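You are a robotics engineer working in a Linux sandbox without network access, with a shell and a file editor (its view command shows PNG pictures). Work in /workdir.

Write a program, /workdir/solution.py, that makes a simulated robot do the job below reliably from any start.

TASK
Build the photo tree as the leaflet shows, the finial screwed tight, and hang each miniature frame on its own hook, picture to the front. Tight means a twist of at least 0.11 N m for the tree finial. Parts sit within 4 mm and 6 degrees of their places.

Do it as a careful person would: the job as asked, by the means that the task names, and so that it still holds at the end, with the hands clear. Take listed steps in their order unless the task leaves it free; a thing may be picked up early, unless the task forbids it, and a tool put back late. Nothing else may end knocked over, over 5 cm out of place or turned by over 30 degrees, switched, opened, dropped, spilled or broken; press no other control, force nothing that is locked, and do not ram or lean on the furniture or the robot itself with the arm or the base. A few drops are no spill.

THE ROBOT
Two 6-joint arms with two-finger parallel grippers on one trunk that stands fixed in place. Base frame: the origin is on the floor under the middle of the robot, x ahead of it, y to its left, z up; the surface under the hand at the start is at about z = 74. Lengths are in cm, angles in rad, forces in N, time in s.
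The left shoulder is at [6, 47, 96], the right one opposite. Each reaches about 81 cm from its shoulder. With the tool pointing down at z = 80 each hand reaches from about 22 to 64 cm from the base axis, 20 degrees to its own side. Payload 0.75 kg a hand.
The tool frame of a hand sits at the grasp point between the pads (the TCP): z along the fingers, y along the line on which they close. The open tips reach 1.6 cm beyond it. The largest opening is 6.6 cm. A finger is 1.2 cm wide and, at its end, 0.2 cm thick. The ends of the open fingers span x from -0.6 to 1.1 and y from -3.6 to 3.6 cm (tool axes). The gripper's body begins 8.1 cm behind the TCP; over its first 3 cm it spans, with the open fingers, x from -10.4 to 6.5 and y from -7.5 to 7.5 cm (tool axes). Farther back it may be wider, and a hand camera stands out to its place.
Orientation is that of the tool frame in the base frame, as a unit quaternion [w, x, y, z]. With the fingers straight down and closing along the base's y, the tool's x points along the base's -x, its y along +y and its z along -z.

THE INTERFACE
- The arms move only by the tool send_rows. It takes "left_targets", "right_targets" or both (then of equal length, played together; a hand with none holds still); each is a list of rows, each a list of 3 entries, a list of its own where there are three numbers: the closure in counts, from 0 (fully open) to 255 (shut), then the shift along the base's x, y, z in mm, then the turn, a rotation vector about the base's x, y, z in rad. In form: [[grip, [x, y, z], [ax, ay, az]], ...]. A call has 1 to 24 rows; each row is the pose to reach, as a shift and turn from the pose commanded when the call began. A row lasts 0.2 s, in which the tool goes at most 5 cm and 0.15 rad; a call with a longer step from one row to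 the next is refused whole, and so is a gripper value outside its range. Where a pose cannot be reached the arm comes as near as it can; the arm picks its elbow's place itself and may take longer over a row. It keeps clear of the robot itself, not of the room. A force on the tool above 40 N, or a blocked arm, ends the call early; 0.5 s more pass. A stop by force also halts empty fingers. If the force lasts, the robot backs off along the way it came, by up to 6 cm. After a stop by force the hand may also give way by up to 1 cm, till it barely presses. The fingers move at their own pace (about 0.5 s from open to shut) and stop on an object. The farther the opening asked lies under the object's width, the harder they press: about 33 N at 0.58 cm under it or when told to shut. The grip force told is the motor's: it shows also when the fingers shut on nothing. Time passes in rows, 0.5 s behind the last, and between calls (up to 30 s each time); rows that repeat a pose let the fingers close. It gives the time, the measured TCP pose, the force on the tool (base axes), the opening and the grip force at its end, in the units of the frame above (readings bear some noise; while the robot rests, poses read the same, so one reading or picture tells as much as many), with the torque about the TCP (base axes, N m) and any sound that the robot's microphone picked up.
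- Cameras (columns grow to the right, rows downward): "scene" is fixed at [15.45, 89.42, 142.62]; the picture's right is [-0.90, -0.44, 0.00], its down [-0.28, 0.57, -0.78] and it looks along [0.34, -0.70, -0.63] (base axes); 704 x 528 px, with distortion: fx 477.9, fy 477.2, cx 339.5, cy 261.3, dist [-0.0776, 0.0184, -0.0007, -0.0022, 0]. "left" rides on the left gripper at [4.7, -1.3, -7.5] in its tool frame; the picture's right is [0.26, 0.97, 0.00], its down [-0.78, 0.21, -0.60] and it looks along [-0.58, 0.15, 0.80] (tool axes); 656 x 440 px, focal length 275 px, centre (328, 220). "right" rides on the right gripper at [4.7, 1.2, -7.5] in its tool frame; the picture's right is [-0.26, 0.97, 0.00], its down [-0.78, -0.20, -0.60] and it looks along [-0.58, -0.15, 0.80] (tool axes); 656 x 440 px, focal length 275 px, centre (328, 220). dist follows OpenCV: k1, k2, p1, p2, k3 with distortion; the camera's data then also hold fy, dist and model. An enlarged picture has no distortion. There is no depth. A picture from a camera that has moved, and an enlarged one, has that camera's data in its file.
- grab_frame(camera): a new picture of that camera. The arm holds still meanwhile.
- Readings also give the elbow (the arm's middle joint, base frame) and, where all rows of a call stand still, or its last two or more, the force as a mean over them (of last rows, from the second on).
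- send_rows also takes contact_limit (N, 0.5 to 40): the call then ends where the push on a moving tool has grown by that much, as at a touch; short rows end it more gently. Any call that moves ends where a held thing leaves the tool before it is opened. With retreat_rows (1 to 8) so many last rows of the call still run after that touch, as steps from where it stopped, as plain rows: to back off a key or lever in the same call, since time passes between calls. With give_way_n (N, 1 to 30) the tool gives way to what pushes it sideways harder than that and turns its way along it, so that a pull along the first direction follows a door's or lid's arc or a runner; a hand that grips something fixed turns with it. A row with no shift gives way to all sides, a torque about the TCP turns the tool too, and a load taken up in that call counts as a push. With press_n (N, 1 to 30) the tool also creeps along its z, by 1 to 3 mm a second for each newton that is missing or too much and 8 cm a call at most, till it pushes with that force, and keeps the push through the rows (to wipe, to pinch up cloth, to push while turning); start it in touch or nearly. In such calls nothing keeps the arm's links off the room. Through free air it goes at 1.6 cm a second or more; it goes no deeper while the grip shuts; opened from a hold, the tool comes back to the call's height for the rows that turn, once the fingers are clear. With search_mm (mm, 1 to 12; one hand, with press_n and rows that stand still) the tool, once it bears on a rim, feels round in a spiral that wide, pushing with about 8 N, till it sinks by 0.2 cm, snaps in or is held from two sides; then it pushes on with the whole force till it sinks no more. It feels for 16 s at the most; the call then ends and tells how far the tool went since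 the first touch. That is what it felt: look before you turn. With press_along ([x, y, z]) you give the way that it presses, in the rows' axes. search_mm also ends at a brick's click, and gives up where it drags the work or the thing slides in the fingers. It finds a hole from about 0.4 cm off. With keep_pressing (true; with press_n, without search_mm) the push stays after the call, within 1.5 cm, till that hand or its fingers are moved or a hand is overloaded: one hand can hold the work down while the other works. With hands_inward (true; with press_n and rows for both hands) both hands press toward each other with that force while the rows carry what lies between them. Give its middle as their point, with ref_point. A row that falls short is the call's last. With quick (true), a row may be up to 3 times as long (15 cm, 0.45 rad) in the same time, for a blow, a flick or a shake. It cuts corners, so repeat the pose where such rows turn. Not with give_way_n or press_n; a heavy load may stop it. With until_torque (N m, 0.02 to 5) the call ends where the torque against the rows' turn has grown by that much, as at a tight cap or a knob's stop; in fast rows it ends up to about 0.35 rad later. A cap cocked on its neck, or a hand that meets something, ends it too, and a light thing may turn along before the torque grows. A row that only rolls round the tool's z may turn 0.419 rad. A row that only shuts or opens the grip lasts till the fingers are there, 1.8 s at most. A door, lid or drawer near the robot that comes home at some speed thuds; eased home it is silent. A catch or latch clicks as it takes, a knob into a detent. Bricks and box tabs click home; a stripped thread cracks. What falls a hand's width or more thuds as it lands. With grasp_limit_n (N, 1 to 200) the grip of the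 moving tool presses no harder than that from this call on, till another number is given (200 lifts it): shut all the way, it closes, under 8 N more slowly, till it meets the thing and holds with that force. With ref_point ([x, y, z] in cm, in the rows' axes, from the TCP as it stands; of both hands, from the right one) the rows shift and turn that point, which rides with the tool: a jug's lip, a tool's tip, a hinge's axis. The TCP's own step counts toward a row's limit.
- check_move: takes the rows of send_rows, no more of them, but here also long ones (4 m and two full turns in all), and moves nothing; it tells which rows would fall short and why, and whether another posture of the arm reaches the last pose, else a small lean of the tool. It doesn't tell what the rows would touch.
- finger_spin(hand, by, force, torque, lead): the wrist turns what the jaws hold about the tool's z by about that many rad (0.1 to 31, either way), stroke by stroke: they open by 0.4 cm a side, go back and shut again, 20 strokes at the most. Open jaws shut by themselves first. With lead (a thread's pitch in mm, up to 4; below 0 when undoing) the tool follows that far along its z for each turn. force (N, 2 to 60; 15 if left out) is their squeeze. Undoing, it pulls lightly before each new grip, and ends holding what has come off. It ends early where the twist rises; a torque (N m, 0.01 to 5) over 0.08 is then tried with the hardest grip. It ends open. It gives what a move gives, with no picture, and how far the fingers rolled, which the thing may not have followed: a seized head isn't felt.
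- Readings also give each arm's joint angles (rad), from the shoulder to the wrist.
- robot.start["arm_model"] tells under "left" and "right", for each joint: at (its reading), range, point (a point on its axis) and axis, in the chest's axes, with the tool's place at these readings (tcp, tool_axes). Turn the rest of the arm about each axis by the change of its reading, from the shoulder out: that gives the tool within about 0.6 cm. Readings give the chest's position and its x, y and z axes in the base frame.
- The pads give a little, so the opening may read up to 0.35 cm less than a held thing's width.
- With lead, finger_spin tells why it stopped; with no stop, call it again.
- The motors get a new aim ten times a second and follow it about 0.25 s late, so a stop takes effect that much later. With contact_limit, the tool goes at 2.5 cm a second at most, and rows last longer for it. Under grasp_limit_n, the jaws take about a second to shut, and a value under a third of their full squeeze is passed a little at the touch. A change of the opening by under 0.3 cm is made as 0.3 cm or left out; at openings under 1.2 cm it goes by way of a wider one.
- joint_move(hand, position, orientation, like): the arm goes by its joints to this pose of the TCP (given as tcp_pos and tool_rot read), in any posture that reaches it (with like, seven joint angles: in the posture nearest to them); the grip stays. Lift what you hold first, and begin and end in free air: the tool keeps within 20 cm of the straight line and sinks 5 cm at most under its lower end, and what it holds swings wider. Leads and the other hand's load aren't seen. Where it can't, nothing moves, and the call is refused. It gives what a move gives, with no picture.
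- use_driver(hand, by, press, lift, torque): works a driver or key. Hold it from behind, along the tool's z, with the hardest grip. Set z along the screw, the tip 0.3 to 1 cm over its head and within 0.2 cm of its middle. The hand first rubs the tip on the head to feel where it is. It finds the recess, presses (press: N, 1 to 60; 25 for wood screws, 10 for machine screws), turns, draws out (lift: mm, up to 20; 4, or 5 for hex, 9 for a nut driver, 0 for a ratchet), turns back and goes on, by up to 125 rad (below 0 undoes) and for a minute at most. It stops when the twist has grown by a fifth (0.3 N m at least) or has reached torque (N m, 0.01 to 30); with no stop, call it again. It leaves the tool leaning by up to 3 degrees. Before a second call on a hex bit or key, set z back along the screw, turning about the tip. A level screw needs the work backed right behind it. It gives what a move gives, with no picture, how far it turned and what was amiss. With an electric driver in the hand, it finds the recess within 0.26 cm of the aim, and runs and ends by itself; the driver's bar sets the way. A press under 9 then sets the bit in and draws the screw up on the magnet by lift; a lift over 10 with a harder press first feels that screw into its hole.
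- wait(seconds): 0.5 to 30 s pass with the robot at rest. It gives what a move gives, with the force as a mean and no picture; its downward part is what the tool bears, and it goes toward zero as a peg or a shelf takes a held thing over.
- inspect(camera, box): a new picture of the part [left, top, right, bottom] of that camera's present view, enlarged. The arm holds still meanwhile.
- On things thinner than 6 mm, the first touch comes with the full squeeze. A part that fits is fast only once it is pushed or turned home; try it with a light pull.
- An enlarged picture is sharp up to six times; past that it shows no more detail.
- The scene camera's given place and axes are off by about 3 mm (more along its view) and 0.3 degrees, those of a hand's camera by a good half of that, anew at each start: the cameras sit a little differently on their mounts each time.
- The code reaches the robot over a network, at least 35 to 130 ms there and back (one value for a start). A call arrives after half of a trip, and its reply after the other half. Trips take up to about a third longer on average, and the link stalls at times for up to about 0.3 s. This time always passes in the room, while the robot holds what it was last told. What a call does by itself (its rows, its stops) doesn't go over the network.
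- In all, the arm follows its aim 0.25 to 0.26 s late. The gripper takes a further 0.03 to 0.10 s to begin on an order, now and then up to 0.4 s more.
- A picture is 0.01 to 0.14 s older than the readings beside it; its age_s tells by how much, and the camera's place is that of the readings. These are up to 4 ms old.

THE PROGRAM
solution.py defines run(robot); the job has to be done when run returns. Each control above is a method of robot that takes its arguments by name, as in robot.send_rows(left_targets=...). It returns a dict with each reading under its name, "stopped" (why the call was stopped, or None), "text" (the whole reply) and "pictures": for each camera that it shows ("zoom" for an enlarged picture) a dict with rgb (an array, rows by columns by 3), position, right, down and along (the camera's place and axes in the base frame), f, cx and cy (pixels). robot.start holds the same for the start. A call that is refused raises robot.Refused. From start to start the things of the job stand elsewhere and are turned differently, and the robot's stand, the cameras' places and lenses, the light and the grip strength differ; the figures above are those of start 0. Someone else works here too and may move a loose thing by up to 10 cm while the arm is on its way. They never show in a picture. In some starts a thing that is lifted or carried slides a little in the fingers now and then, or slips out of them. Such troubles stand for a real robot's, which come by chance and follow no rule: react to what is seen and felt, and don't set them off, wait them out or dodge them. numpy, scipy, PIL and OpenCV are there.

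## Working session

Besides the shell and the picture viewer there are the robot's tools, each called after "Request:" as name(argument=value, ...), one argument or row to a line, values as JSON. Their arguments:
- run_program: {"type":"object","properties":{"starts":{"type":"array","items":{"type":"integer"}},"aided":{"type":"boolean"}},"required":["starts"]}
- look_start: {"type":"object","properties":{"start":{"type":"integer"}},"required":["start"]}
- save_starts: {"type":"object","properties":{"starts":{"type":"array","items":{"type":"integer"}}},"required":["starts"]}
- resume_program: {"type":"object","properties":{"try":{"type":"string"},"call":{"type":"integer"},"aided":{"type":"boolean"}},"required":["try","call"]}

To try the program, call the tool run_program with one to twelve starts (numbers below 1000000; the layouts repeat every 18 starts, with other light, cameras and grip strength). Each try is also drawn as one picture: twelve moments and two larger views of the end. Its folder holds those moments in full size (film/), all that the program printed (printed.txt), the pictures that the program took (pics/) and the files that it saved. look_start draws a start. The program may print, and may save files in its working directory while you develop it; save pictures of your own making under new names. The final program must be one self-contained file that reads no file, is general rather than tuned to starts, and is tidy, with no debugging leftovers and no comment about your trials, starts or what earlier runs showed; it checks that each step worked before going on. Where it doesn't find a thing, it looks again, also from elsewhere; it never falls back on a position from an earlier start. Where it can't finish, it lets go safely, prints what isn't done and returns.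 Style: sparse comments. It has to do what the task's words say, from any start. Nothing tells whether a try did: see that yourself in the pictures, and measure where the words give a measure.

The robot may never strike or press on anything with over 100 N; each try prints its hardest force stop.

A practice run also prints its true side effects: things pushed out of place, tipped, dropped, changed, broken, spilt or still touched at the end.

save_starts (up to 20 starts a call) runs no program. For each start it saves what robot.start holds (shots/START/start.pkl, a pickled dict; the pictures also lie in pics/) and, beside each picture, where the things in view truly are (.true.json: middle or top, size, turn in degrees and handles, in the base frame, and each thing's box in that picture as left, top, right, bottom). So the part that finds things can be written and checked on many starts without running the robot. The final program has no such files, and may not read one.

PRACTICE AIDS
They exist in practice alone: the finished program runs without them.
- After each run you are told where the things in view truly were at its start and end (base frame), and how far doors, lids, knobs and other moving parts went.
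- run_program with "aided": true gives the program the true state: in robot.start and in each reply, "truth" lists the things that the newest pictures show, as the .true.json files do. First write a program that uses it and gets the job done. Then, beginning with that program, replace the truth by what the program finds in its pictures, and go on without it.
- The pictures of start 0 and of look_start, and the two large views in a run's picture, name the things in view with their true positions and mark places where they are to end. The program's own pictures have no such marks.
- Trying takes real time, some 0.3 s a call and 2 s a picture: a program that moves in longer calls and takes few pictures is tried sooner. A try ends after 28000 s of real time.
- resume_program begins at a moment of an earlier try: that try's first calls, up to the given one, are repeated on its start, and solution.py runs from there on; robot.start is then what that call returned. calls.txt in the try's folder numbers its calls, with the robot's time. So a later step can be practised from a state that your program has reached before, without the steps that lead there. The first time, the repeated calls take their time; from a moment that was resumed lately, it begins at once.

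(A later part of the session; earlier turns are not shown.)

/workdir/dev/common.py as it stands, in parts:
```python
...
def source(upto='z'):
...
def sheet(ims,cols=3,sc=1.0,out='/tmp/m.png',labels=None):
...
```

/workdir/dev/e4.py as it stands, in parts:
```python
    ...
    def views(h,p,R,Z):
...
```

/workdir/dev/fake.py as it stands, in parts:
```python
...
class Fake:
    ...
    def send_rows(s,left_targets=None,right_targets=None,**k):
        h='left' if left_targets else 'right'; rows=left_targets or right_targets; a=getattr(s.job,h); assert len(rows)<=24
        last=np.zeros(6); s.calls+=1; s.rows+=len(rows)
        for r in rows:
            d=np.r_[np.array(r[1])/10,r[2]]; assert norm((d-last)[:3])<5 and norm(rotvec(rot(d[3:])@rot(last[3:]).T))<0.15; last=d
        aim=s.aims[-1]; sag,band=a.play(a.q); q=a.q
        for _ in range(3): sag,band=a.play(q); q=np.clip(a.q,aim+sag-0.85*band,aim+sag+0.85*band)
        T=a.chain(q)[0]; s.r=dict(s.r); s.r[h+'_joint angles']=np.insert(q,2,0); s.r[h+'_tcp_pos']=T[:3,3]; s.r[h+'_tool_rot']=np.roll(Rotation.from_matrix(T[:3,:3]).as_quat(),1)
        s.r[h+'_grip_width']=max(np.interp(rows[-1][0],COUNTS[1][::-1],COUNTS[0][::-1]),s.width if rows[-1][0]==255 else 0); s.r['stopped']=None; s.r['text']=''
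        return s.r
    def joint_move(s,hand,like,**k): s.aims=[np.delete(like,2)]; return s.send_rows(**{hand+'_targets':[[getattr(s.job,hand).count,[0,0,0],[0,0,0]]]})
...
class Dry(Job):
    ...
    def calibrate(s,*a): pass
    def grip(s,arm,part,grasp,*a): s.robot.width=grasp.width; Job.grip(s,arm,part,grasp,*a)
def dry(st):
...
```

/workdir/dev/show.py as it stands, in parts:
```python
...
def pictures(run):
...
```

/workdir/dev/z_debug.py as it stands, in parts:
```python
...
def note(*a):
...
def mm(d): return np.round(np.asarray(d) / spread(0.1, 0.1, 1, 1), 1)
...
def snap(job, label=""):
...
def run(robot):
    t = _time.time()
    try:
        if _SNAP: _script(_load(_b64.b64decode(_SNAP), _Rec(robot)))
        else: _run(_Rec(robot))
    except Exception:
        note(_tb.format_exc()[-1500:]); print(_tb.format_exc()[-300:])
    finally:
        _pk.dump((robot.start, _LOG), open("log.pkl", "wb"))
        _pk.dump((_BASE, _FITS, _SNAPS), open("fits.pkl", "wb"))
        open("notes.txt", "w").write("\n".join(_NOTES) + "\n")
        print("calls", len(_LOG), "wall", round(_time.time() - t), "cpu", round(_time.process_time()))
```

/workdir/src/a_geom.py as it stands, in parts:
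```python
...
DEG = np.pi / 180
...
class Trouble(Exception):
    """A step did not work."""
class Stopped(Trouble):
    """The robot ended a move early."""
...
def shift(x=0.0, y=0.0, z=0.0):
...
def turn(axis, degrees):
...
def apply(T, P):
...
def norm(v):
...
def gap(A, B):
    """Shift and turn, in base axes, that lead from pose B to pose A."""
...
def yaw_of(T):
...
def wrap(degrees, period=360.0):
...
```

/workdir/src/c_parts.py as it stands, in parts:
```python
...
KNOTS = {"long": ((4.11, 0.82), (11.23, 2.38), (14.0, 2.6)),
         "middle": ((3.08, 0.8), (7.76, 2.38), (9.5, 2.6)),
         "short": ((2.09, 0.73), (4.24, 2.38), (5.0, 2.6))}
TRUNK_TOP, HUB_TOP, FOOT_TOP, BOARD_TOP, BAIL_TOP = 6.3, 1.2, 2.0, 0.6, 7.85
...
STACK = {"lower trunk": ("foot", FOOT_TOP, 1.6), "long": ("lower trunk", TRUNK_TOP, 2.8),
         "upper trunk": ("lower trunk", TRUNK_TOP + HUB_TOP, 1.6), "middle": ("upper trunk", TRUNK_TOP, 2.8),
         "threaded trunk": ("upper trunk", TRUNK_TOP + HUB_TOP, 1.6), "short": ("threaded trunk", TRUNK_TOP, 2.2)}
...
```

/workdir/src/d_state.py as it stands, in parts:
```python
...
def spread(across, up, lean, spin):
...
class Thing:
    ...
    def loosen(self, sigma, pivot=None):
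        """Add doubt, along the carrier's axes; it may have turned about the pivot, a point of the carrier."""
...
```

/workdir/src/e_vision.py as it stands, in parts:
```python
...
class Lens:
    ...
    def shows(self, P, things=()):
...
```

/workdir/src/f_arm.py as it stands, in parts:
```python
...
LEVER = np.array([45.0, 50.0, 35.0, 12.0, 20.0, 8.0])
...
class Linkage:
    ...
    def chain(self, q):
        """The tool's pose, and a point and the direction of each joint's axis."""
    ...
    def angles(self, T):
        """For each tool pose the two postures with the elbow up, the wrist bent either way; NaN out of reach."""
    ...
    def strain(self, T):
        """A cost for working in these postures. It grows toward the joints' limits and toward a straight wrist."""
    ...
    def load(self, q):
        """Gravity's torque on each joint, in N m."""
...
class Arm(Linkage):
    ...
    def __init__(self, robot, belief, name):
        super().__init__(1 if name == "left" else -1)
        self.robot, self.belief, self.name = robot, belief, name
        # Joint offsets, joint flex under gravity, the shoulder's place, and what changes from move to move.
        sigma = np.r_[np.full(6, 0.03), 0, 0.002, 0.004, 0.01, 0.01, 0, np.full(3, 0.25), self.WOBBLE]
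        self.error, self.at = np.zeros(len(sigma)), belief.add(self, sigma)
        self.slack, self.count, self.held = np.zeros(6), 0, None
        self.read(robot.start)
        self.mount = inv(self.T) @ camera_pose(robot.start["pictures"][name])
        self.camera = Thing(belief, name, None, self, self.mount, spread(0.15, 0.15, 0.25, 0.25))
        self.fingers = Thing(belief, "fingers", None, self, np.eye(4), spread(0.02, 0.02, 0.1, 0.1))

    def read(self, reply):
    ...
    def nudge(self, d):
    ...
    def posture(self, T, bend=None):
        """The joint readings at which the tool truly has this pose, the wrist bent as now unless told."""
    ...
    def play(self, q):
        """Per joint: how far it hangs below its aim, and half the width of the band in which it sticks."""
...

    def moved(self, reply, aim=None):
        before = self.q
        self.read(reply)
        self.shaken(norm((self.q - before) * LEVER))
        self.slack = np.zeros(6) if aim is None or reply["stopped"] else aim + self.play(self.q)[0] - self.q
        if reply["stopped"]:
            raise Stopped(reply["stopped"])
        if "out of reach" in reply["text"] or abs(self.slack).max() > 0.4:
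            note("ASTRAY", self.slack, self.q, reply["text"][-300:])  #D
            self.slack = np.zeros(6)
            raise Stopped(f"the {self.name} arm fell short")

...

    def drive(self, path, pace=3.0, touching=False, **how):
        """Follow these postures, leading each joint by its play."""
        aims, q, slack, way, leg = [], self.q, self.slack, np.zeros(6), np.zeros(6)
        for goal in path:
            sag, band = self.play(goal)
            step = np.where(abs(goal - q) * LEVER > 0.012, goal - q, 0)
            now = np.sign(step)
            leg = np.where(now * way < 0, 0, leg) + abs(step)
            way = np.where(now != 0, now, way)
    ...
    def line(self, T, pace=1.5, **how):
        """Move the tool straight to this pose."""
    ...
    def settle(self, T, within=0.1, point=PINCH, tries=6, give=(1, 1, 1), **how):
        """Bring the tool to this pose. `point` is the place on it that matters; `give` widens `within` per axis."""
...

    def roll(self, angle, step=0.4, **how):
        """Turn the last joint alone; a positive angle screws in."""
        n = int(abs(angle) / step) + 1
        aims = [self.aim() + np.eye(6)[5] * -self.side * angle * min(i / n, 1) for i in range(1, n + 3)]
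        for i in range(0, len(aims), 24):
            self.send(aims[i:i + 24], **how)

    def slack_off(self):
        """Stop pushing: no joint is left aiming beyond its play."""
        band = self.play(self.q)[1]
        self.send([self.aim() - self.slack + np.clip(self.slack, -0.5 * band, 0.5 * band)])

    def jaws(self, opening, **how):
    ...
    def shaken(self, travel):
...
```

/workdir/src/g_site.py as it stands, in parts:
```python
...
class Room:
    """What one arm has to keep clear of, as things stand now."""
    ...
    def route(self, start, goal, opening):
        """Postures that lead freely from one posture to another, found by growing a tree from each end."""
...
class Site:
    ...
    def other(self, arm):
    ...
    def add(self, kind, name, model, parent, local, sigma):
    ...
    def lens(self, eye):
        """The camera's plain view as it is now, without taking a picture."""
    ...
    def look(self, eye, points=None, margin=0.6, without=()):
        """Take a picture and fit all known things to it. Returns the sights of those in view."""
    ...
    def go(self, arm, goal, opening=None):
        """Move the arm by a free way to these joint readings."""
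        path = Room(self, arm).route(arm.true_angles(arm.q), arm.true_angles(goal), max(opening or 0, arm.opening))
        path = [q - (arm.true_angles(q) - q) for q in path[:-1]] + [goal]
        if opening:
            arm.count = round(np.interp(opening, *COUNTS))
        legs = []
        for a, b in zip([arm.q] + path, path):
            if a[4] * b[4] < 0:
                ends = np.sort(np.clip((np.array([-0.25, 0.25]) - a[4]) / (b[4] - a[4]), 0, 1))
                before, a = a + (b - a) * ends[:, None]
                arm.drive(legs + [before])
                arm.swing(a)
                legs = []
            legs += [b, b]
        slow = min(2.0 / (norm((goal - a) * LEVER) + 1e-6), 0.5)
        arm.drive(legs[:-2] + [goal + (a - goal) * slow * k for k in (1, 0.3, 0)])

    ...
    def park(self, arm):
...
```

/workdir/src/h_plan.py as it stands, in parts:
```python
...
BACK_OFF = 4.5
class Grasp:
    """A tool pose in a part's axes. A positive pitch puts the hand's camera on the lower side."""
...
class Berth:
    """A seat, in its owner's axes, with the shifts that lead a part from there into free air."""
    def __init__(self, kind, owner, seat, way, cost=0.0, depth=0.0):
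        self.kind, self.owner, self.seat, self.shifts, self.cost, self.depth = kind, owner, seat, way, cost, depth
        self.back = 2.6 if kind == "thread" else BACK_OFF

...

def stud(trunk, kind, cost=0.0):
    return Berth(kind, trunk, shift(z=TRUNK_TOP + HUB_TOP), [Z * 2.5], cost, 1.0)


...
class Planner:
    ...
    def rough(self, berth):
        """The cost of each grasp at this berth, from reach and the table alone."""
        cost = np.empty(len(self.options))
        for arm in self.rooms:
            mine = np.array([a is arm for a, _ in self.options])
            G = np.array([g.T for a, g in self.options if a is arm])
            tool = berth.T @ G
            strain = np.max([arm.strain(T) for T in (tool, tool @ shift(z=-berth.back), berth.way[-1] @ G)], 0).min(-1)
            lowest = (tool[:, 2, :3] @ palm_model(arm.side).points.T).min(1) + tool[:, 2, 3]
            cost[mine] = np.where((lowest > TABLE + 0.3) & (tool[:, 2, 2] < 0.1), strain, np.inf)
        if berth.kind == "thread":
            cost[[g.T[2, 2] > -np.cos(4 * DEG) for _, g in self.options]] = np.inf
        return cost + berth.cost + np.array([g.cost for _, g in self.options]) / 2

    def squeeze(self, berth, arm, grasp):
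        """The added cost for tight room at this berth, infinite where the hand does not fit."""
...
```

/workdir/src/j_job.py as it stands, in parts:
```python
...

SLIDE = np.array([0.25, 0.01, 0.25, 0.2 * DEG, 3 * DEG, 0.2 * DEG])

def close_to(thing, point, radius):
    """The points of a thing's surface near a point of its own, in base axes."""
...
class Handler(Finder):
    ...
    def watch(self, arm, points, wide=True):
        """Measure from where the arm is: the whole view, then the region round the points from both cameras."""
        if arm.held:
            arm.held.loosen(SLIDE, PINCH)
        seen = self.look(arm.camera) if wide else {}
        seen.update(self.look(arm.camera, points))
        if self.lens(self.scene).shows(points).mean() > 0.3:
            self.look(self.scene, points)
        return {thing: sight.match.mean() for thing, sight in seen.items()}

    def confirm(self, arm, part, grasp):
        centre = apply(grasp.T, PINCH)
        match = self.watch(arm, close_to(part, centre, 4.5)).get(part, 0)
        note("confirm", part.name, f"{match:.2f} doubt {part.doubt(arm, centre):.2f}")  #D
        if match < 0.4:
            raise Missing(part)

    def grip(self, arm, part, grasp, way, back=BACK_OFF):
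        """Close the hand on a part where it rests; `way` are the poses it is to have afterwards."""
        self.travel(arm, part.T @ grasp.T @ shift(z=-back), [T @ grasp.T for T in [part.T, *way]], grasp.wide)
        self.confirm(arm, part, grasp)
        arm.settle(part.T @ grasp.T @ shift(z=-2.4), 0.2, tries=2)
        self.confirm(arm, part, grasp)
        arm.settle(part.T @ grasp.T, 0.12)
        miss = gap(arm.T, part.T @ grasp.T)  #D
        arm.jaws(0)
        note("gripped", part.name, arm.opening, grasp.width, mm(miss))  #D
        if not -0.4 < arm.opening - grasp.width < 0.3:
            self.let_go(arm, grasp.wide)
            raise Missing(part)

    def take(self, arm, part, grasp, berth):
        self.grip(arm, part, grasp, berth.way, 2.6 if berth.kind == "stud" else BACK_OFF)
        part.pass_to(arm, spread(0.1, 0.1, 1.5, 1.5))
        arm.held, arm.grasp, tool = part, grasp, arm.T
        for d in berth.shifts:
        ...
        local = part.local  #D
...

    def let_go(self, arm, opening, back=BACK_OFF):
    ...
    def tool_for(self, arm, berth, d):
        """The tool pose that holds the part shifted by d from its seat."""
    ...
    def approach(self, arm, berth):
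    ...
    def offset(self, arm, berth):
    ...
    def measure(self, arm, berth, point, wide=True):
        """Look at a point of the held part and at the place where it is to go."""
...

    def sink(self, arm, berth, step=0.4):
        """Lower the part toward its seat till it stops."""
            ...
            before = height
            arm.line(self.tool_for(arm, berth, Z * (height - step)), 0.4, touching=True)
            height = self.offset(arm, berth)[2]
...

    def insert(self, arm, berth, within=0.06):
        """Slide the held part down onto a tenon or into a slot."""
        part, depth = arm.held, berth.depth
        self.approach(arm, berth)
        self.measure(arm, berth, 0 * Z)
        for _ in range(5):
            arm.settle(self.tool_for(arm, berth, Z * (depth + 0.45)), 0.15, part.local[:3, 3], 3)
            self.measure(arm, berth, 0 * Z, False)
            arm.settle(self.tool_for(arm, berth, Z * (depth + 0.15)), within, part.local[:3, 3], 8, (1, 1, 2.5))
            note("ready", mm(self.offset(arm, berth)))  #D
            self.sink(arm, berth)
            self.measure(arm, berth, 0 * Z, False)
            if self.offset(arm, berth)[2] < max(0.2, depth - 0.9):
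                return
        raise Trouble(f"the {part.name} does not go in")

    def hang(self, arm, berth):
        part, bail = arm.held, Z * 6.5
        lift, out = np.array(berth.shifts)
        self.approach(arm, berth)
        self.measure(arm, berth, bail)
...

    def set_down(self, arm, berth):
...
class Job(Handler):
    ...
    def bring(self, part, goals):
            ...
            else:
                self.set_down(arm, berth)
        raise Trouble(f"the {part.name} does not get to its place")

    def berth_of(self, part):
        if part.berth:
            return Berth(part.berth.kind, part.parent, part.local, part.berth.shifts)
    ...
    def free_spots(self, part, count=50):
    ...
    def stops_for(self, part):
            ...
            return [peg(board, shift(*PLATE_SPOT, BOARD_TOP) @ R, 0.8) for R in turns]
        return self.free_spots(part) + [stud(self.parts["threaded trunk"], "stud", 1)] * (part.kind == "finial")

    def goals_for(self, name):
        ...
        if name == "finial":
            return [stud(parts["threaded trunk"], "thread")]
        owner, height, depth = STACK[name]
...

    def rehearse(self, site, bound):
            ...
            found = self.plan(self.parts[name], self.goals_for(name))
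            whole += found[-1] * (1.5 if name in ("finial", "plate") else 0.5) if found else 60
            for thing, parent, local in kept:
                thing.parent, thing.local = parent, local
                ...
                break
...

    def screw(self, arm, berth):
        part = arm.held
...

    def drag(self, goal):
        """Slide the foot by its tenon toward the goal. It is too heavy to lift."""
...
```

```bash
cd /workdir; python3 - <<'EOF'
import re
def sub(path, a, b, n=1):
    s=open(path).read(); assert a in s, (path,a[:60]); open(path,'w').write(s.replace(a,b,n))
f='src/f_arm.py'
sub(f,'''        self.read(robot.start)
''','''        self.read(robot.start)
        self.command, self.astray = self.aim(), True
''')
s=open(f).read()
i=s.index('    def moved(self'); j=s.index('    def drive(self')
s=s[:i]+'''    def moved(self, reply, aim, command):
        before = self.q
        self.read(reply)
        self.shaken(norm((self.q - before) * LEVER))
        sag = self.play(self.q)[0]
        self.command, self.slack = command, aim + sag - self.q
        if reply["stopped"] or "out of reach" in reply["text"] or abs(self.slack).max() > 0.4:
            note("ASTRAY", self.slack, self.q, reply["stopped"] or reply["text"][-300:])  #D
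            self.command, self.slack, self.astray = self.q, sag, True
            raise Stopped(reply["stopped"] or f"the {self.name} arm fell short")

    def send(self, aims, **how):
        """One call through these joint aims."""
        bias, origin = self.command - self.aim(), self.chain(self.command)[0]
        steps = [gap(self.chain(a + bias)[0], origin) for a in aims]
        rows = [[int(self.count), (10 * d[:3]).tolist(), d[3:].tolist()] for d in steps]
        self.moved(self.robot.send_rows(**{self.name + "_targets": rows}, **how), aims[-1], aims[-1] + bias)

    def swing(self, q):
        """A move by the joints. It can pass a straight wrist, and it leaves the commanded pose known."""
        aim = q - self.play(q)[0]
        T = self.chain(aim)[0]
        turned = np.roll(Rotation.from_matrix(T[:3, :3]).as_quat(), 1)
        reply = self.robot.joint_move(hand=self.name, position=T[:3, 3].tolist(), orientation=turned.tolist(),
                                      like=np.insert(aim, 2, 0).tolist())
        self.astray = False
        self.moved(reply, aim, aim)

'''+s[j:]
i=s.index('    def roll(self'); j=s.index('    def slack_off')
s=s[:i]+'''    def roll(self, angle, advance=0.0):
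        """Turn the last joint, a positive angle screwing in, while the tool advances along its axis."""
        n = int(abs(angle) / 0.3) + 1
        d = self.posture(self.T @ shift(z=advance)) - self.q - self.side * angle * np.eye(6)[5]
        self.send([self.aim() + d * min(i / n, 1) for i in range(1, n + 2)])

    def twist(self):
        """The torque, in N m, with which the hand screws in."""
        return -self.T[:3, 2] @ self.reply[self.name + "_ft_torque"]

'''+s[j:]
open(f,'w').write(s)

g='src/g_site.py'
sub(g,'''        path = Room(self, arm).route(''','''        if arm.astray:
            arm.swing(arm.q)
        path = Room(self, arm).route(''')

h='src/h_plan.py'
sub(h,'self.back = 2.6 if kind == "thread" else BACK_OFF','self.back = 2.6 if kind == "stud" else BACK_OFF')
sub(h,'''def stud(trunk, kind, cost=0.0):
    return Berth(kind, trunk, shift(z=TRUNK_TOP + HUB_TOP), [Z * 2.5], cost, 1.0)''','''def stud(trunk):
    """The finial slides half way down its stud before the thread takes."""
    return Berth("stud", trunk, shift(z=TRUNK_TOP + HUB_TOP + 0.5), [Z * 2.0], depth=0.5)''')
sub(h,'''        if berth.kind == "thread":
            cost[[g.T[2, 2] > -np.cos(4 * DEG) for _, g in self.options]] = np.inf
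''','')

j='src/j_job.py'
s=open(j).read()
i=s.index('    def screw(self'); k=s.index('    def drag(self')
s=s[:i]+'''    def spinner(self, T):
        """Cost, arm and grasp for turning a finial at this pose: upright, the wrist wound back for a stroke."""
        options = []
        for arm in self.arms:
            grasp = Grasp(Z * 2.0, X, -Z, 0, 2.56, 0, 0.9, pinch=Z * 0.7)
            wound = np.nan_to_num(arm.angles(T @ grasp.T)[0, 5]) * arm.side - STROKE / 2
            grasp.T = grasp.T @ turn(Z, wound / DEG)
            options.append((arm.strain(np.array([T @ grasp.T @ shift(z=-back) for back in (0, 2.6)])).max(0)[0], arm, grasp))
        return min(options, key=lambda option: option[0])

    def stroke(self, arm):
        """Turn the gripped finial by one stroke of the wrist. Tells whether it came tight."""
        twists = [0, 0]
        for _ in range(16):
            arm.roll(STROKE / 16, 0.008)
            twists.append(arm.twist())
            if twists[-1] > 0.26 or min(twists[-3:]) > 0.17:
                note("tight", np.round(twists[2:], 2))  #D
                return True
        note("stroke", np.round(twists[2:], 2), arm.opening)  #D
        return False

    def screw(self):
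        finial = self.parts["finial"]
        _, arm, grasp = self.spinner(finial.T)
        self.park(self.other(arm))
        self.grip(arm, finial, grasp, [], 2.6, squeeze=24)
        try:
            for _ in range(16):
                wound = arm.q[5]
                if self.stroke(arm):
                    snap(self, "tight")  #D
                    return self.untwist(arm)
                arm.jaws(grasp.wide)
                arm.roll((arm.q[5] - wound) * arm.side)
                finial.nudge(np.r_[0, 0, -0.07 * (finial.local[2, 3] > TRUNK_TOP + HUB_TOP), 0, 0, 0])
                finial.loosen(spread(0.02, 0.06, 0.3, 0))
                self.stir(0.2, 1.5)
                self.watch(arm, close_to(finial, 0 * Z, 3.3), False)
                note("finial at", np.round(finial.local[:3, 3] - Z * 7.5, 2), mm(gap(arm.T, finial.T @ grasp.T)), self.twists())  #D
                arm.settle(finial.T @ grasp.T, 0.12)
                arm.jaws(0)
            raise Trouble("the finial does not come tight")
        finally:
            self.let_go(arm, grasp.wide + 0.7, 2.6)

    def stir(self, lean, spin):
        """The pieces of the tree have play, and may have moved within it."""
        for name in STACK:
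            if self.parts[name].berth:
                self.parts[name].loosen(spread(0.005, 0, lean, spin))

    def twists(self):
        return wrap(np.array([yaw_of(self.parts[name].T) for name in KNOTS]) - yaw_of(self.foot.T))

    def untwist(self, arm):
        """Tightening winds up the play in the stem. Rock the finial till the branches are square with the foot."""
        arm.roll(-0.5)
        self.stir(0.3, 3)
        for aim in (8, -4, 0, 0):
            self.look(self.scene, np.vstack([apply(self.parts[name].T, self.parts[name].model.points) for name in KNOTS]))
            self.look(arm.camera)
            angle = np.clip(self.twists()[-1] - aim, -20, 20)
            note("twists", self.twists(), arm.twist())  #D
            arm.roll(angle * DEG)
            for name in ("lower trunk", "upper trunk", "threaded trunk"):
                self.parts[name].nudge(np.r_[0, 0, 0, 0, 0, -angle * DEG / 3])
            self.stir(0.2, 0.5 + abs(angle) / 8)
        note("twists", self.twists(), arm.twist())  #D

'''+s[k:]
open(j,'w').write(s)
sub(j,'''def grip(self, arm, part, grasp, way, back=BACK_OFF):''','''def grip(self, arm, part, grasp, way, back=BACK_OFF, squeeze=200):''')
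sub(j,'''        arm.jaws(0)
        note("gripped"''','''        arm.jaws(0, grasp_limit_n=squeeze)
        note("gripped"''')
sub(j,'''berth.way, 2.6 if berth.kind == "stud" else BACK_OFF)''','''berth.way, berth.back)''')
sub(j,'''        return self.free_spots(part) + [stud(self.parts["threaded trunk"], "stud", 1)] * (part.kind == "finial")''','''        return self.free_spots(part)''')
sub(j,'''[stud(parts["threaded trunk"], "thread")]''','''[stud(parts["threaded trunk"])]''')
sub(j,'''            whole += found[-1] * (1.5 if name in ("finial", "plate") else 0.5) if found else 60
''','''            whole += found[-1] * (1.5 if name == "plate" else 0.5) if found else 60
            if name == "finial":
                whole += min(1.5 * self.spinner(self.goals_for(name)[0].T)[0], 100)
''')
sub(j,'''        if berth.kind == "thread":
            self.screw(arm, berth)
        else:
            self.set_down(arm, berth)
''','''        self.set_down(arm, berth)
        if name == "finial":
            snap(self, "on stud")  #D
            self.screw()
''')
sub(j,'''SLIDE = np''','''STROKE = 4.6
SLIDE = np''')
s=open(j).read()
i=s.index('    def insert(self'); k=s.index('    def hang(self')
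s=s[:i]+'''    def insert(self, arm, berth, within=0.06):
        """Slide the held part down onto a tenon or into a slot. If it catches, try a little to each side."""
        part, depth = arm.held, berth.depth
        self.approach(arm, berth)
        self.measure(arm, berth, 0 * Z)
        for aside in 0.07 * np.array([0 * X, 0 * X, X, Y, -X, -Y, 0 * X]):
            arm.settle(self.tool_for(arm, berth, Z * (depth + 0.45)), 0.15, part.local[:3, 3], 3)
            self.measure(arm, berth, 0 * Z, False)
            arm.settle(self.tool_for(arm, berth, aside + Z * (depth + 0.15)), within, part.local[:3, 3], 8, (1, 1, 2.5))
            note("ready", mm(self.offset(arm, berth)))  #D
            self.sink(arm, berth, aside)
            self.measure(arm, berth, 0 * Z, False)
            if self.offset(arm, berth)[2] < max(0.2, depth - 0.9):
                return
        raise Trouble(f"the {part.name} does not go in")

'''+s[k:]
open(j,'w').write(s)
sub(j,'def sink(self, arm, berth, step=0.4):','def sink(self, arm, berth, aside, step=0.4):')
sub(j,'arm.line(self.tool_for(arm, berth, Z * (height - step)), 0.4, touching=True)','arm.line(self.tool_for(arm, berth, aside + Z * (height - step)), 0.4, touching=True)')
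sub(j,'''        part, bail = arm.held, Z * 6.5
''','''        part, bail = arm.held, Z * 6.5
        self.stir(0.3, 1)
''')
sub('dev/fake.py',"s.r['stopped']=None; s.r['text']=''","s.r['stopped']=None; s.r['text']=''; s.r[h+'_ft_torque']=[0,0,0.3]")
EOF
timeout 550 python3 dev/fake.py 4 | grep -v -E "measure|down|confirm|ready|site|left |in hand|gripped" | cut -c1-200
```

```text
[0] drag [ 0.  0.  0.  0. -0.  0.] [0.5, 0.0, -0.4] 0.9
[0] foot [0. 0. 0. 0. 0. 0.]
[0] plan plate right goal [-1.    0.    0.    0.    0.67 -0.74] 4.2
[0] plan plate right goal [-1.    0.   -0.    0.    0.67 -0.74] 1.8Traceback (most recent call last):
  File "/workdir/dev/fake.py", line 37, in <module>
    for st in sys.argv[1:]: dry(int(st))
                            ~~~^^^^^^^^^
  File "/workdir/dev/fake.py", line 32, in dry
    try: r.job.build()
         ~~~~~~~~~~~^^
  File "<string>", line 1623, in build
  File "<string>", line 1612, in mount
  File "<string>", line 1531, in screw
TypeError: Dry.grip() got an unexpected keyword argument 'squeeze'
```

```bash
cd /workdir; sed -i 's/def grip(s,arm,part,grasp,\*a): s.robot.width=grasp.width; Job.grip(s,arm,part,grasp,\*a)/def grip(s,arm,part,grasp,*a,**k): s.robot.width=grasp.width; Job.grip(s,arm,part,grasp,*a,**k)/' dev/fake.py
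timeout 550 python3 dev/fake.py 4 | grep -E "plan|TROUBLE|calls|twist|tight" | cut -c1-160; python3 dev/make.py 4
```

```text
[0] plan lower trunk left goal [ 0.    1.    0.    0.42 -0.   -0.91] 0.3
[0] plan lower trunk left goal [ 0.    1.   -0.01  0.42 -0.01 -0.91] 0.1
[0] plan long left goal [ 0.  1.  0.  0.  0. -1.] 0.3
[0] plan long left goal [-0.  1. -0.  0. -0. -1.] 0.1
[0] plan upper trunk left goal [ 0.    1.    0.    0.42 -0.   -0.91] 0.3
[0] plan upper trunk left goal [ 0.    1.   -0.01  0.42 -0.01 -0.91] 0.1
[0] plan middle left goal [ 0.  1.  0.  0.  0. -1.] 0.3
[0] plan middle left goal [-0.  1. -0.  0. -0. -1.] 0.1
[0] plan threaded trunk left goal [ 0.    1.    0.    0.42 -0.   -0.91] 0.3
[0] plan threaded trunk left goal [ 0.    1.   -0.    0.42 -0.   -0.91] 0.1
[0] plan short left goal [ 0.    1.    0.    0.17  0.   -0.98] 0.3
[0] plan short left goal [-0.    1.   -0.    0.18 -0.   -0.98] 0.2
[0] plan plate right goal [-1.    0.    0.    0.    0.67 -0.74] 4.2
[0] plan plate right goal [-1.    0.   -0.    0.    0.67 -0.74] 1.8
[0] plan finial left goal [ 0.    1.    0.    0.21 -0.   -0.98] 1.0
[0] plan finial left goal [-0.    1.    0.    0.21  0.   -0.98] 0.5Traceback (most recent call last):
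  File "/workdir/dev/fake.py", line 37, in <module>
    for st in sys.argv[1:]: dry(int(st))
                            ~~~^^^^^^^^^
  File "/workdir/dev/fake.py", line 32, in dry
    try: r.job.build()
         ~~~~~~~~~~~^^
  File "<string>", line 1623, in build
  File "<string>", line 1612, in mount
  File "<string>", line 1535, in screw
  File "<string>", line 1519, in stroke
  File "<string>", line 843, in roll
  File "/workdir/dev/fake.py", line 22, in send
    def send(a,aims,**k): a.robot.aims=aims; _send(a,aims,**k)
                                             ~~~~~^^^^^^^^^^^^
  File "<string>", line 768, in send
  File "/workdir/dev/fake.py", line 13, in send_rows
    d=np.r_[np.array(r[1])/10,r[2]]; assert norm((d-last)[:3])<5 and norm(rotvec(rot(d[3:])@rot(last[3:]).T))<0.15; last=d
                                            ^^^^^^^^^^^^^^^^^^^^^^^^^^^^^^^^^^^^^^^^^^^^^^^^^^^^^^^^^^^^^^^^^^^^^^
AssertionError
```

```bash
cd /workdir; python3 - <<'EOF'
def sub(path, a, b, n=1):
    s=open(path).read(); assert a in s, (path,a[:60]); open(path,'w').write(s.replace(a,b,n))
sub('src/f_arm.py','''        n = int(abs(angle) / 0.3) + 1
''','''        n = int(abs(angle) / 0.14) + 1
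''')
sub('src/f_arm.py','''        self.send([self.aim() + d * min(i / n, 1) for i in range(1, n + 2)])
''','''        aims = [self.aim() + d * min(i / n, 1) for i in range(1, n + 2)]
        for i in range(0, len(aims), 24):
            self.send(aims[i:i + 24])
''')
open('dev/ed.py','w').write('''def sub(path, a, b, n=1):
    path = path if '/' in path else __import__('glob').glob('/workdir/src/' + path + '_*')[0]
    s = open(path).read(); assert a in s, (path, a[:80]); open(path, 'w').write(s.replace(a, b, n))
def cut(path, a, b, new):
    """replace from the start of a up to the start of b"""
    path = path if '/' in path else __import__('glob').glob('/workdir/src/' + path + '_*')[0]
    s = open(path).read(); i = s.index(a); j = s.index(b, i + 1) if b else len(s); open(path, 'w').write(s[:i] + new + s[j:])
''')
EOF
python3 dev/make.py 4
```

```text
(no output)
```

Request:
run_program(
  starts=[4],
)

```text
start 4: the program ran to its end; ended at 469 s after 312 calls; force stops 0; side effects: none; picture: runs/025_start4/film.png
truly, at the start (base frame, cm): plain trunk piece middle [49.8, 17.4, 79.1], turned -96.0 degrees; long branch middle [41.1, 36.9, 77.5], turned -6.0 degrees; plain trunk piece middle [42.8, 18.1, 79.1], turned -96.0 degrees; middle branch middle [44.5, 30.6, 77.5], turned -6.0 degrees; threaded trunk piece middle [35.8, 18.7, 78.8], turned -96.0 degrees; short branch middle [48.4, 24.1, 77.5], turned -6.0 degrees; title plate middle [33.6, -40.5, 76.0], turned -86.0 degrees; red miniature frame middle [42.1, -39.9, 78.6], turned -86.0 degrees; blue miniature frame middle [50.0, -31.0, 78.6], turned -86.0 degrees; green miniature frame middle [42.7, -48.2, 78.6], turned -86.0 degrees; yellow miniature frame middle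 [50.6, -39.3, 78.6], turned -86.0 degrees; white miniature frame middle [51.1, -47.6, 78.6], turned -86.0 degrees; purple miniature frame middle [41.5, -31.6, 78.6], turned -86.0 degrees; tree finial middle [27.7, 21.8, 76.1], turned 52.0 degrees; tree foot middle [45.0, -8.0, 75.8], turned -90.0 degrees; miniature board middle [41.1, -40.0, 74.8], turned -86.0 degrees
truly, at the end (base frame, cm): plain trunk piece middle [36.1, 4.3, 88.0], turned -78.0 degrees; long branch middle [35.2, 4.1, 84.0], turned -78.0 degrees; plain trunk piece middle [36.1, 4.3, 80.5], turned -78.0 degrees; middle branch middle [35.3, 4.1, 91.5], turned -78.0 degrees; threaded trunk piece middle [36.1, 4.3, 95.2], turned -78.0 degrees; short branch middle [35.3, 4.1, 99.0], turned -77.0 degrees; title plate middle [33.6, -40.5, 76.0], turned -86.0 degrees; red miniature frame middle [42.1, -39.9, 78.6], turned -86.0 degrees; blue miniature frame middle [50.0, -31.0, 78.6], turned -86.0 degrees; green miniature frame middle [42.7, -48.2, 78.6], turned -86.0 degrees; yellow miniature frame middle [50.6, -39.3, 78.6], turned -86.0 degrees; white miniature frame middle [51.1, -47.6, 78.6], turned -86.0 degrees; purple miniature frame middle [41.5, -31.6, 78.6], turned -86.0 degrees; tree finial middle [27.8, 21.8, 76.1], turned 52.0 degrees; miniature board middle [41.1, -40.0, 74.8], turned -86.0 degrees; tree leaflet middle [69.3, -36.4, 87.3], turned -87.0 degrees
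)
    ~~~~~~~~~^^^^^^^^^^^^^^^^^^^^^^^^^^^^^^^^^^^^^^^^^
  File "solution.py", line 1310, in grip
    self.confirm(arm, part, grasp)
    ~~~~~~~~~~~~^^^^^^^^^^^^^^^^^^
  File "solution.py", line 1303, in confirm
    raise Missing(part)
<run_path>.Missing: <<run_path>.Thing object at 0x7fa1210766d0>

calls 312 wall 420 cpu 58
```

```bash
cd /workdir; tail -22 runs/025_start4/notes.txt | cut -c1-160 | head -8; C=3 S=0.8 python3 dev/show.py 025 305-312
```

```text
  File "solution.py", line 1636, in run
    Job(robot).build()
    ~~~~~~~~~~~~~~~~^^
  File "solution.py", line 1625, in build
    self.place_foot() if name == "foot" else self.mount(name)
                                             ~~~~~~~~~~^^^^^^
  File "solution.py", line 1610, in mount
    arm, berth = self.bring(self.parts[name], self.goals_for(name))
```

View /tmp/m.png

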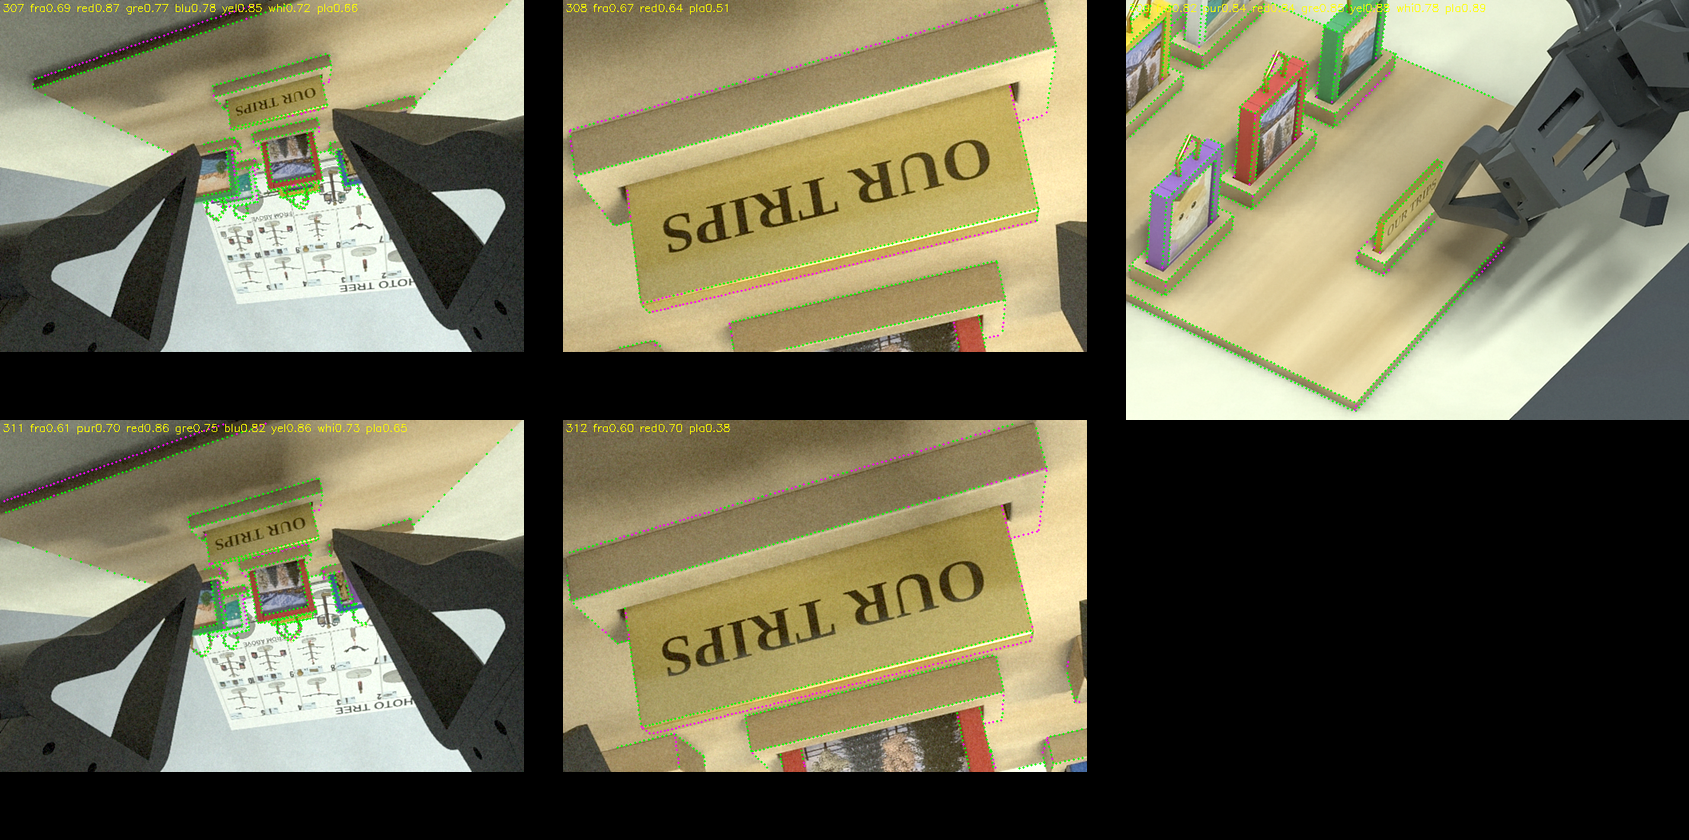

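```bash
cd /workdir; python3 - <<'EOF'
import sys; sys.path.insert(0,'dev')
from show import *
files,fits=pictures('025')
out=[]
for c in (308,312):
    rgb=np.array(Image.open(files[c]).convert('RGB'))
    im=np.ascontiguousarray((255*(rgb/max(np.percentile(rgb,99.5),60)).clip(0,1)**0.7).astype(np.uint8))
    for x0,y0 in ((70,300),(500,200)):
        crop=cv2.resize(im[y0:y0+100,x0:x0+130],None,fx=5,fy=5,interpolation=cv2.INTER_CUBIC)
        for name,u,m in fits[c][2]:
            if name=='plate':
                for v in u: cv2.circle(crop,(int((v[0]-x0+.5)*5),int((v[1]-y0+.5)*5)),2,(255,0,255),-1)
        out.append(crop)
sheet(out,cols=2)
print([t for t in json.load(open(glob.glob('shots/4/pics/*scene.true.json')[0]))['things'] if 'plate' in t['name']])
EOF
```

```text
[{'name': 'title plate', 'centre': [33.6, -40.5, 76.0], 'size': [6.0, 0.4, 2.8], 'yaw': -86.0, 'tilt': 0, 'foot_top_z': [74.6, 77.4], 'box': [419, 196, 434, 215]}]
```

View /tmp/m.png

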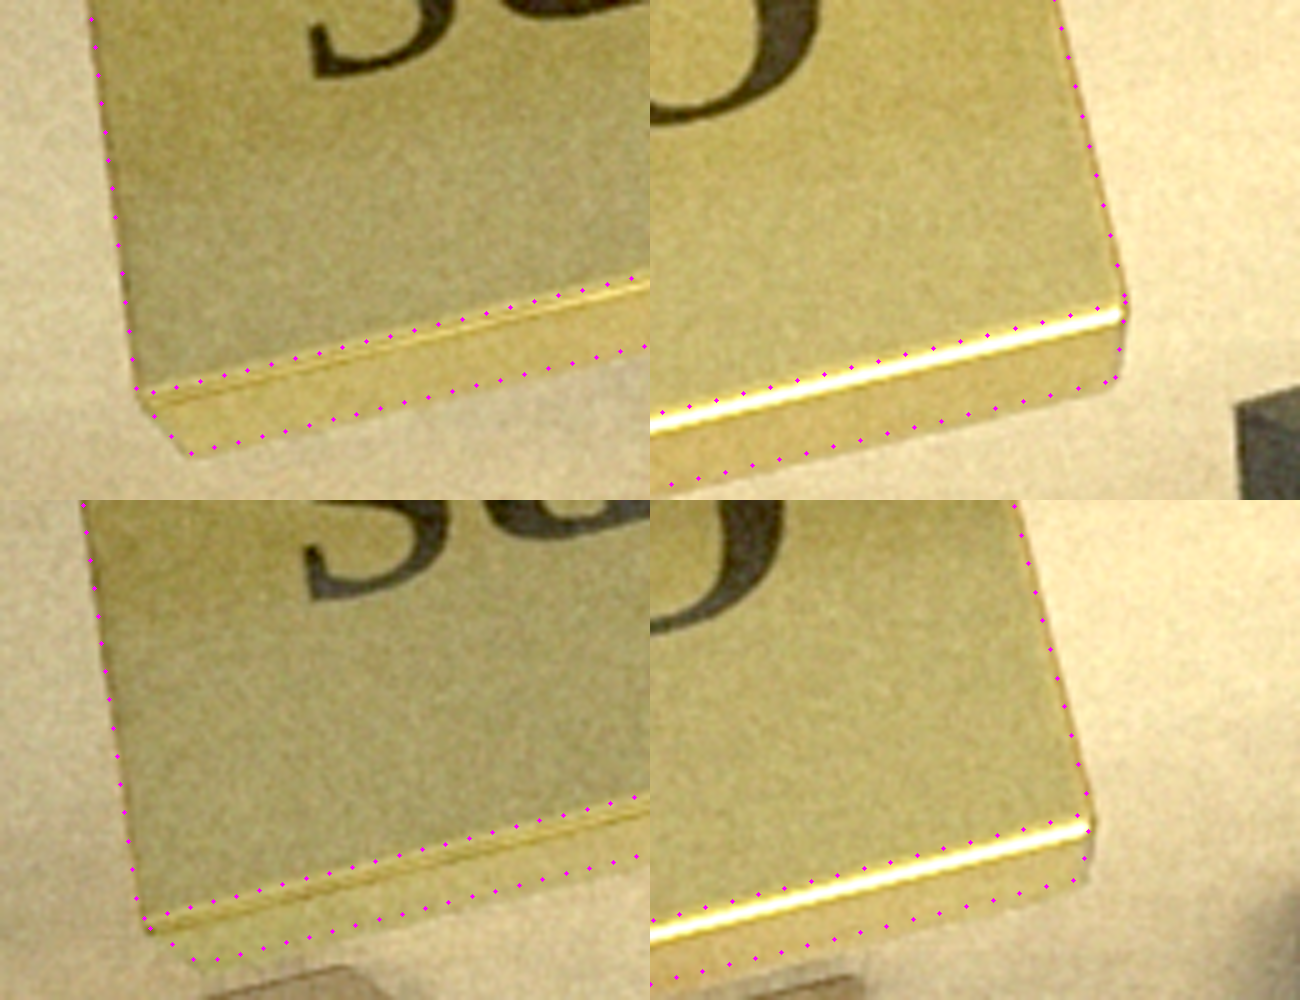

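```bash
cd /workdir; python3 - <<'EOF'
import sys; sys.path.insert(0,'dev')
from ed import *
cut('j','        seen = self.look(arm.camera) if wide','    def confirm','''        views = [self.look(arm.camera)] if wide else []
        views.append(self.look(arm.camera, points))
        if self.lens(self.scene).shows(points).mean() > 0.3:
            views.append(self.look(self.scene, points))
        return {thing: max(view[thing].match.mean() for view in views if thing in view) for seen in views for thing in seen}

''')
EOF
grep SNAP runs/025_start4/notes.txt | tail -2
```

```text
[277] SNAP short in hand
[302] SNAP plate
```

```bash
cd /workdir; python3 dev/make.py 4 025:302
```

```text
(no output)
```

Request:
resume_program(
  try="025_start4",
  call=302,
)

```text
start 4: the program ran to its end; ended at 517 s after 39 calls; force stops 0; side effects: none; picture: runs/026_start4/film.png
truly, at the start (base frame, cm): plain trunk piece middle [49.8, 17.4, 79.1], turned -96.0 degrees; long branch middle [41.1, 36.9, 77.5], turned -6.0 degrees; plain trunk piece middle [42.8, 18.1, 79.1], turned -96.0 degrees; middle branch middle [44.5, 30.6, 77.5], turned -6.0 degrees; threaded trunk piece middle [35.8, 18.7, 78.8], turned -96.0 degrees; short branch middle [48.4, 24.1, 77.5], turned -6.0 degrees; title plate middle [33.6, -40.5, 76.0], turned -86.0 degrees; red miniature frame middle [42.1, -39.9, 78.6], turned -86.0 degrees; blue miniature frame middle [50.0, -31.0, 78.6], turned -86.0 degrees; green miniature frame middle [42.7, -48.2, 78.6], turned -86.0 degrees; yellow miniature frame middle [50.6, -39.3, 78.6], turned -86.0 degrees; white miniature frame middle [51.1, -47.6, 78.6], turned -86.0 degrees; purple miniature frame middle [41.5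, -31.6, 78.6], turned -86.0 degrees; tree finial middle [27.7, 21.8, 76.1], turned 52.0 degrees; tree foot middle [45.0, -8.0, 75.8], turned -90.0 degrees; miniature board middle [41.1, -40.0, 74.8], turned -86.0 degrees
truly, at the end (base frame, cm): plain trunk piece middle [36.1, 4.3, 88.0], turned -78.0 degrees; long branch middle [35.2, 4.1, 84.0], turned -78.0 degrees; plain trunk piece middle [36.1, 4.3, 80.5], turned -78.0 degrees; middle branch middle [35.3, 4.1, 91.5], turned -78.0 degrees; threaded trunk piece middle [36.1, 4.3, 95.2], turned -78.0 degrees; short branch middle [35.3, 4.2, 99.0], turned -77.0 degrees; title plate middle [32.1, 3.5, 76.6], turned -77.0 degrees; red miniature frame middle [42.1, -39.9, 78.6], turned -86.0 degrees; blue miniature frame middle [50.0, -31.0, 78.6], turned -86.0 degrees; green miniature frame middle [42.7, -48.2, 78.6], turned -86.0 degrees; yellow miniature frame middle [50.6, -39.3, 78.6], turned -86.0 degrees; white miniature frame middle [51.2, -47.6, 78.6], turned -86.0 degrees; purple miniature frame middle [41.5, -31.6, 78.6], turned -86.0 degrees; tree finial middle [27.8, 21.8, 76.1], turned 52.0 degrees; branch board middle [40.3, 27.8, 75.4], turned -96.0 degrees; tree foot middle [36.1, 4.4, 75.8], turned -77.0 degrees
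)
    ~~~~~~~~~^^^^^^^^^^^^^^^^^^^^^^^^^^^^^^^^^^^^^^^^^
  File "solution.py", line 1308, in grip
    self.confirm(arm, part, grasp)
    ~~~~~~~~~~~~^^^^^^^^^^^^^^^^^^
  File "solution.py", line 1303, in confirm
    raise Missing(part)
<run_path>.Missing: <<run_path>.Thing object at 0x7ff202ffc200>

calls 39 wall 59 cpu 8
```

```bash
cd /workdir; grep -v -E "  down|confirm|measure" runs/026*/notes.txt | cut -c1-190
```

```text
[302] SNAP plate
[302] plan plate right goal [-1.    0.    0.    0.    0.67 -0.74] 4.0
[315] gripped plate 5.9 6.0 [ 0.5  0.5 -0.3  0.  -0.1  0.1]
[318] in hand plate 0.80 [-0.5  0.7  0.1 -0.  -2.1  0.1]
[318] SNAP plate in hand
[318] plan plate right goal [-1.   -0.    0.01 -0.01  0.64 -0.76] 2.8
[326] ready [-0.6 -0.1  9.6 -0.1 -0.1  0. ]
[336] left plate 0.81 [-0.4  0.7  0.   1.5  0.   0.1]
[336] SNAP finial
[336] plan finial left goal [ 0.    1.    0.    0.31 -0.   -0.95] 1.6
[341] Traceback (most recent call last):
  File "solution.py", line 1692, in run
    if _SNAP: _script(_load(_b64.b64decode(_SNAP), _Rec(robot)))
              ~~~~~~~^^^^^^^^^^^^^^^^^^^^^^^^^^^^^^^^^^^^^^^^^^^
  File "solution.py", line 1687, in _script
    def _script(job): job.build()
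                      ~~~~~~~~~^^
  File "solution.py", line 1625, in build
    self.place_foot() if name == "foot" else self.mount(name)
                                             ~~~~~~~~~~^^^^^^
  File "solution.py", line 1610, in mount
    arm, berth = self.bring(self.parts[name], self.goals_for(name))
                 ~~~~~~~~~~^^^^^^^^^^^^^^^^^^^^^^^^^^^^^^^^^^^^^^^^
  File "solution.py", line 1428, in bring
    self.take(arm, part, grasp, self.berth_of(part))
    ~~~~~~~~~^^^^^^^^^^^^^^^^^^^^^^^^^^^^^^^^^^^^^^^
  File "solution.py", line 1320, in take
    self.grip(arm, part, grasp, berth.way, berth.back)
    ~~~~~~~~~^^^^^^^^^^^^^^^^^^^^^^^^^^^^^^^^^^^^^^^^^
  File "solution.py", line 1308, in grip
    ~~~~~~~~~~~~^^^^^^^^^^^^^^^^^^
    raise Missing(part)
<run_path>.Missing: <<run_path>.Thing object at 0x7ff202ffc200>
```

```bash
cd /workdir; sed -i 's/note(_tb.format_exc()\[-1500:\]); print(_tb.format_exc()\[-300:\])/_e = " < ".join(f"{f.name}:{f.lineno}" for f in _tb.extract_tb(__import__("sys").exc_info()[2])[::-1][:6]) + " " + _tb.format_exc().splitlines()[-1][:200]; note("CRASH", _e); print("CRASH", _e)/' dev/z_debug.py; grep confirm runs/026*/notes.txt; C=3 S=0.8 python3 dev/show.py 026 337-341
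```

```text
[309] confirm plate 0.90 doubt 0.05
[313] confirm plate 0.85 doubt 0.04
[341] confirm finial 0.11 doubt 0.07
    self.confirm(arm, part, grasp)
  File "solution.py", line 1303, in confirm
```

View /tmp/m.png

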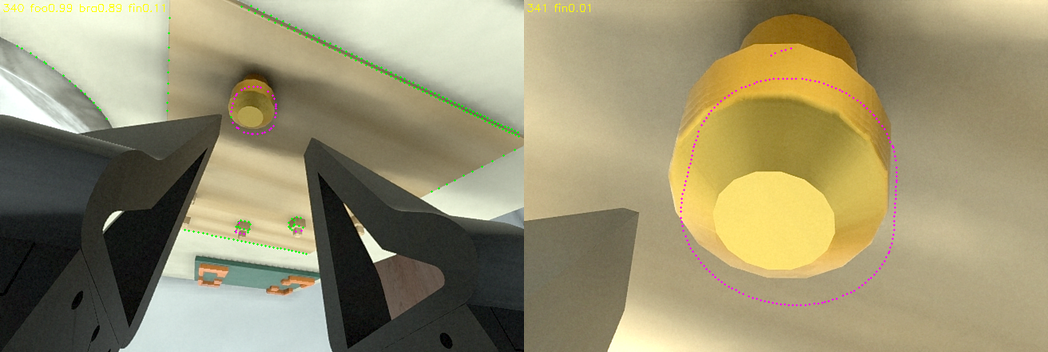

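```bash
cd /workdir; python3 - <<'EOF'
import sys; sys.path.insert(0,'dev')
from common import *
import cv2
exec(source('e'))
ims=[];lab=[]
zs=set()
for s in range(36):
    st=pickle.load(open(f'shots/{s}/start.pkl','rb'))
    L=None
    for f in glob.glob(f'shots/{s}/pics/*.true.json')+glob.glob(f'shots/{(s+18)%36}/pics/*.true.json'):
        for t in json.load(open(f))['things']:
            if 'leaflet' in t['name']: L=t
            if 'foot' in t['name']: zs.add(t['centre'][2])
    if not L: continue
    best=None
    for cam,shot in st['pictures'].items():
        P=np.array(L['centre'])-shot['position']; q=np.array([P@shot['right'],P@shot['down'],P@shot['along']])
        u=q[:2]/q[2]*shot['f']+(shot['cx'],shot['cy']); sc=shot['f']/q[2]
        if q[2]>0 and 40<u[0]<shot['rgb'].shape[1]-40 and 30<u[1]<shot['rgb'].shape[0]-30 and cam=='scene': best=(sc,u,shot)
    if best:
        sc,u,shot=best; r=int(22*sc); crop=cv2.getRectSubPix(shot['rgb'],(2*r,2*r),tuple(map(float,u)))
        crop=cv2.resize(crop,(330,330),interpolation=cv2.INTER_CUBIC); ims.append((255*(crop/np.percentile(crop,99)).clip(0,1)).astype(np.uint8)); lab.append(s)
print(zs,lab)
sheet(ims[:20],cols=5,labels=lab)
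EOF
```

```text
{75.8} [8, 26]
```

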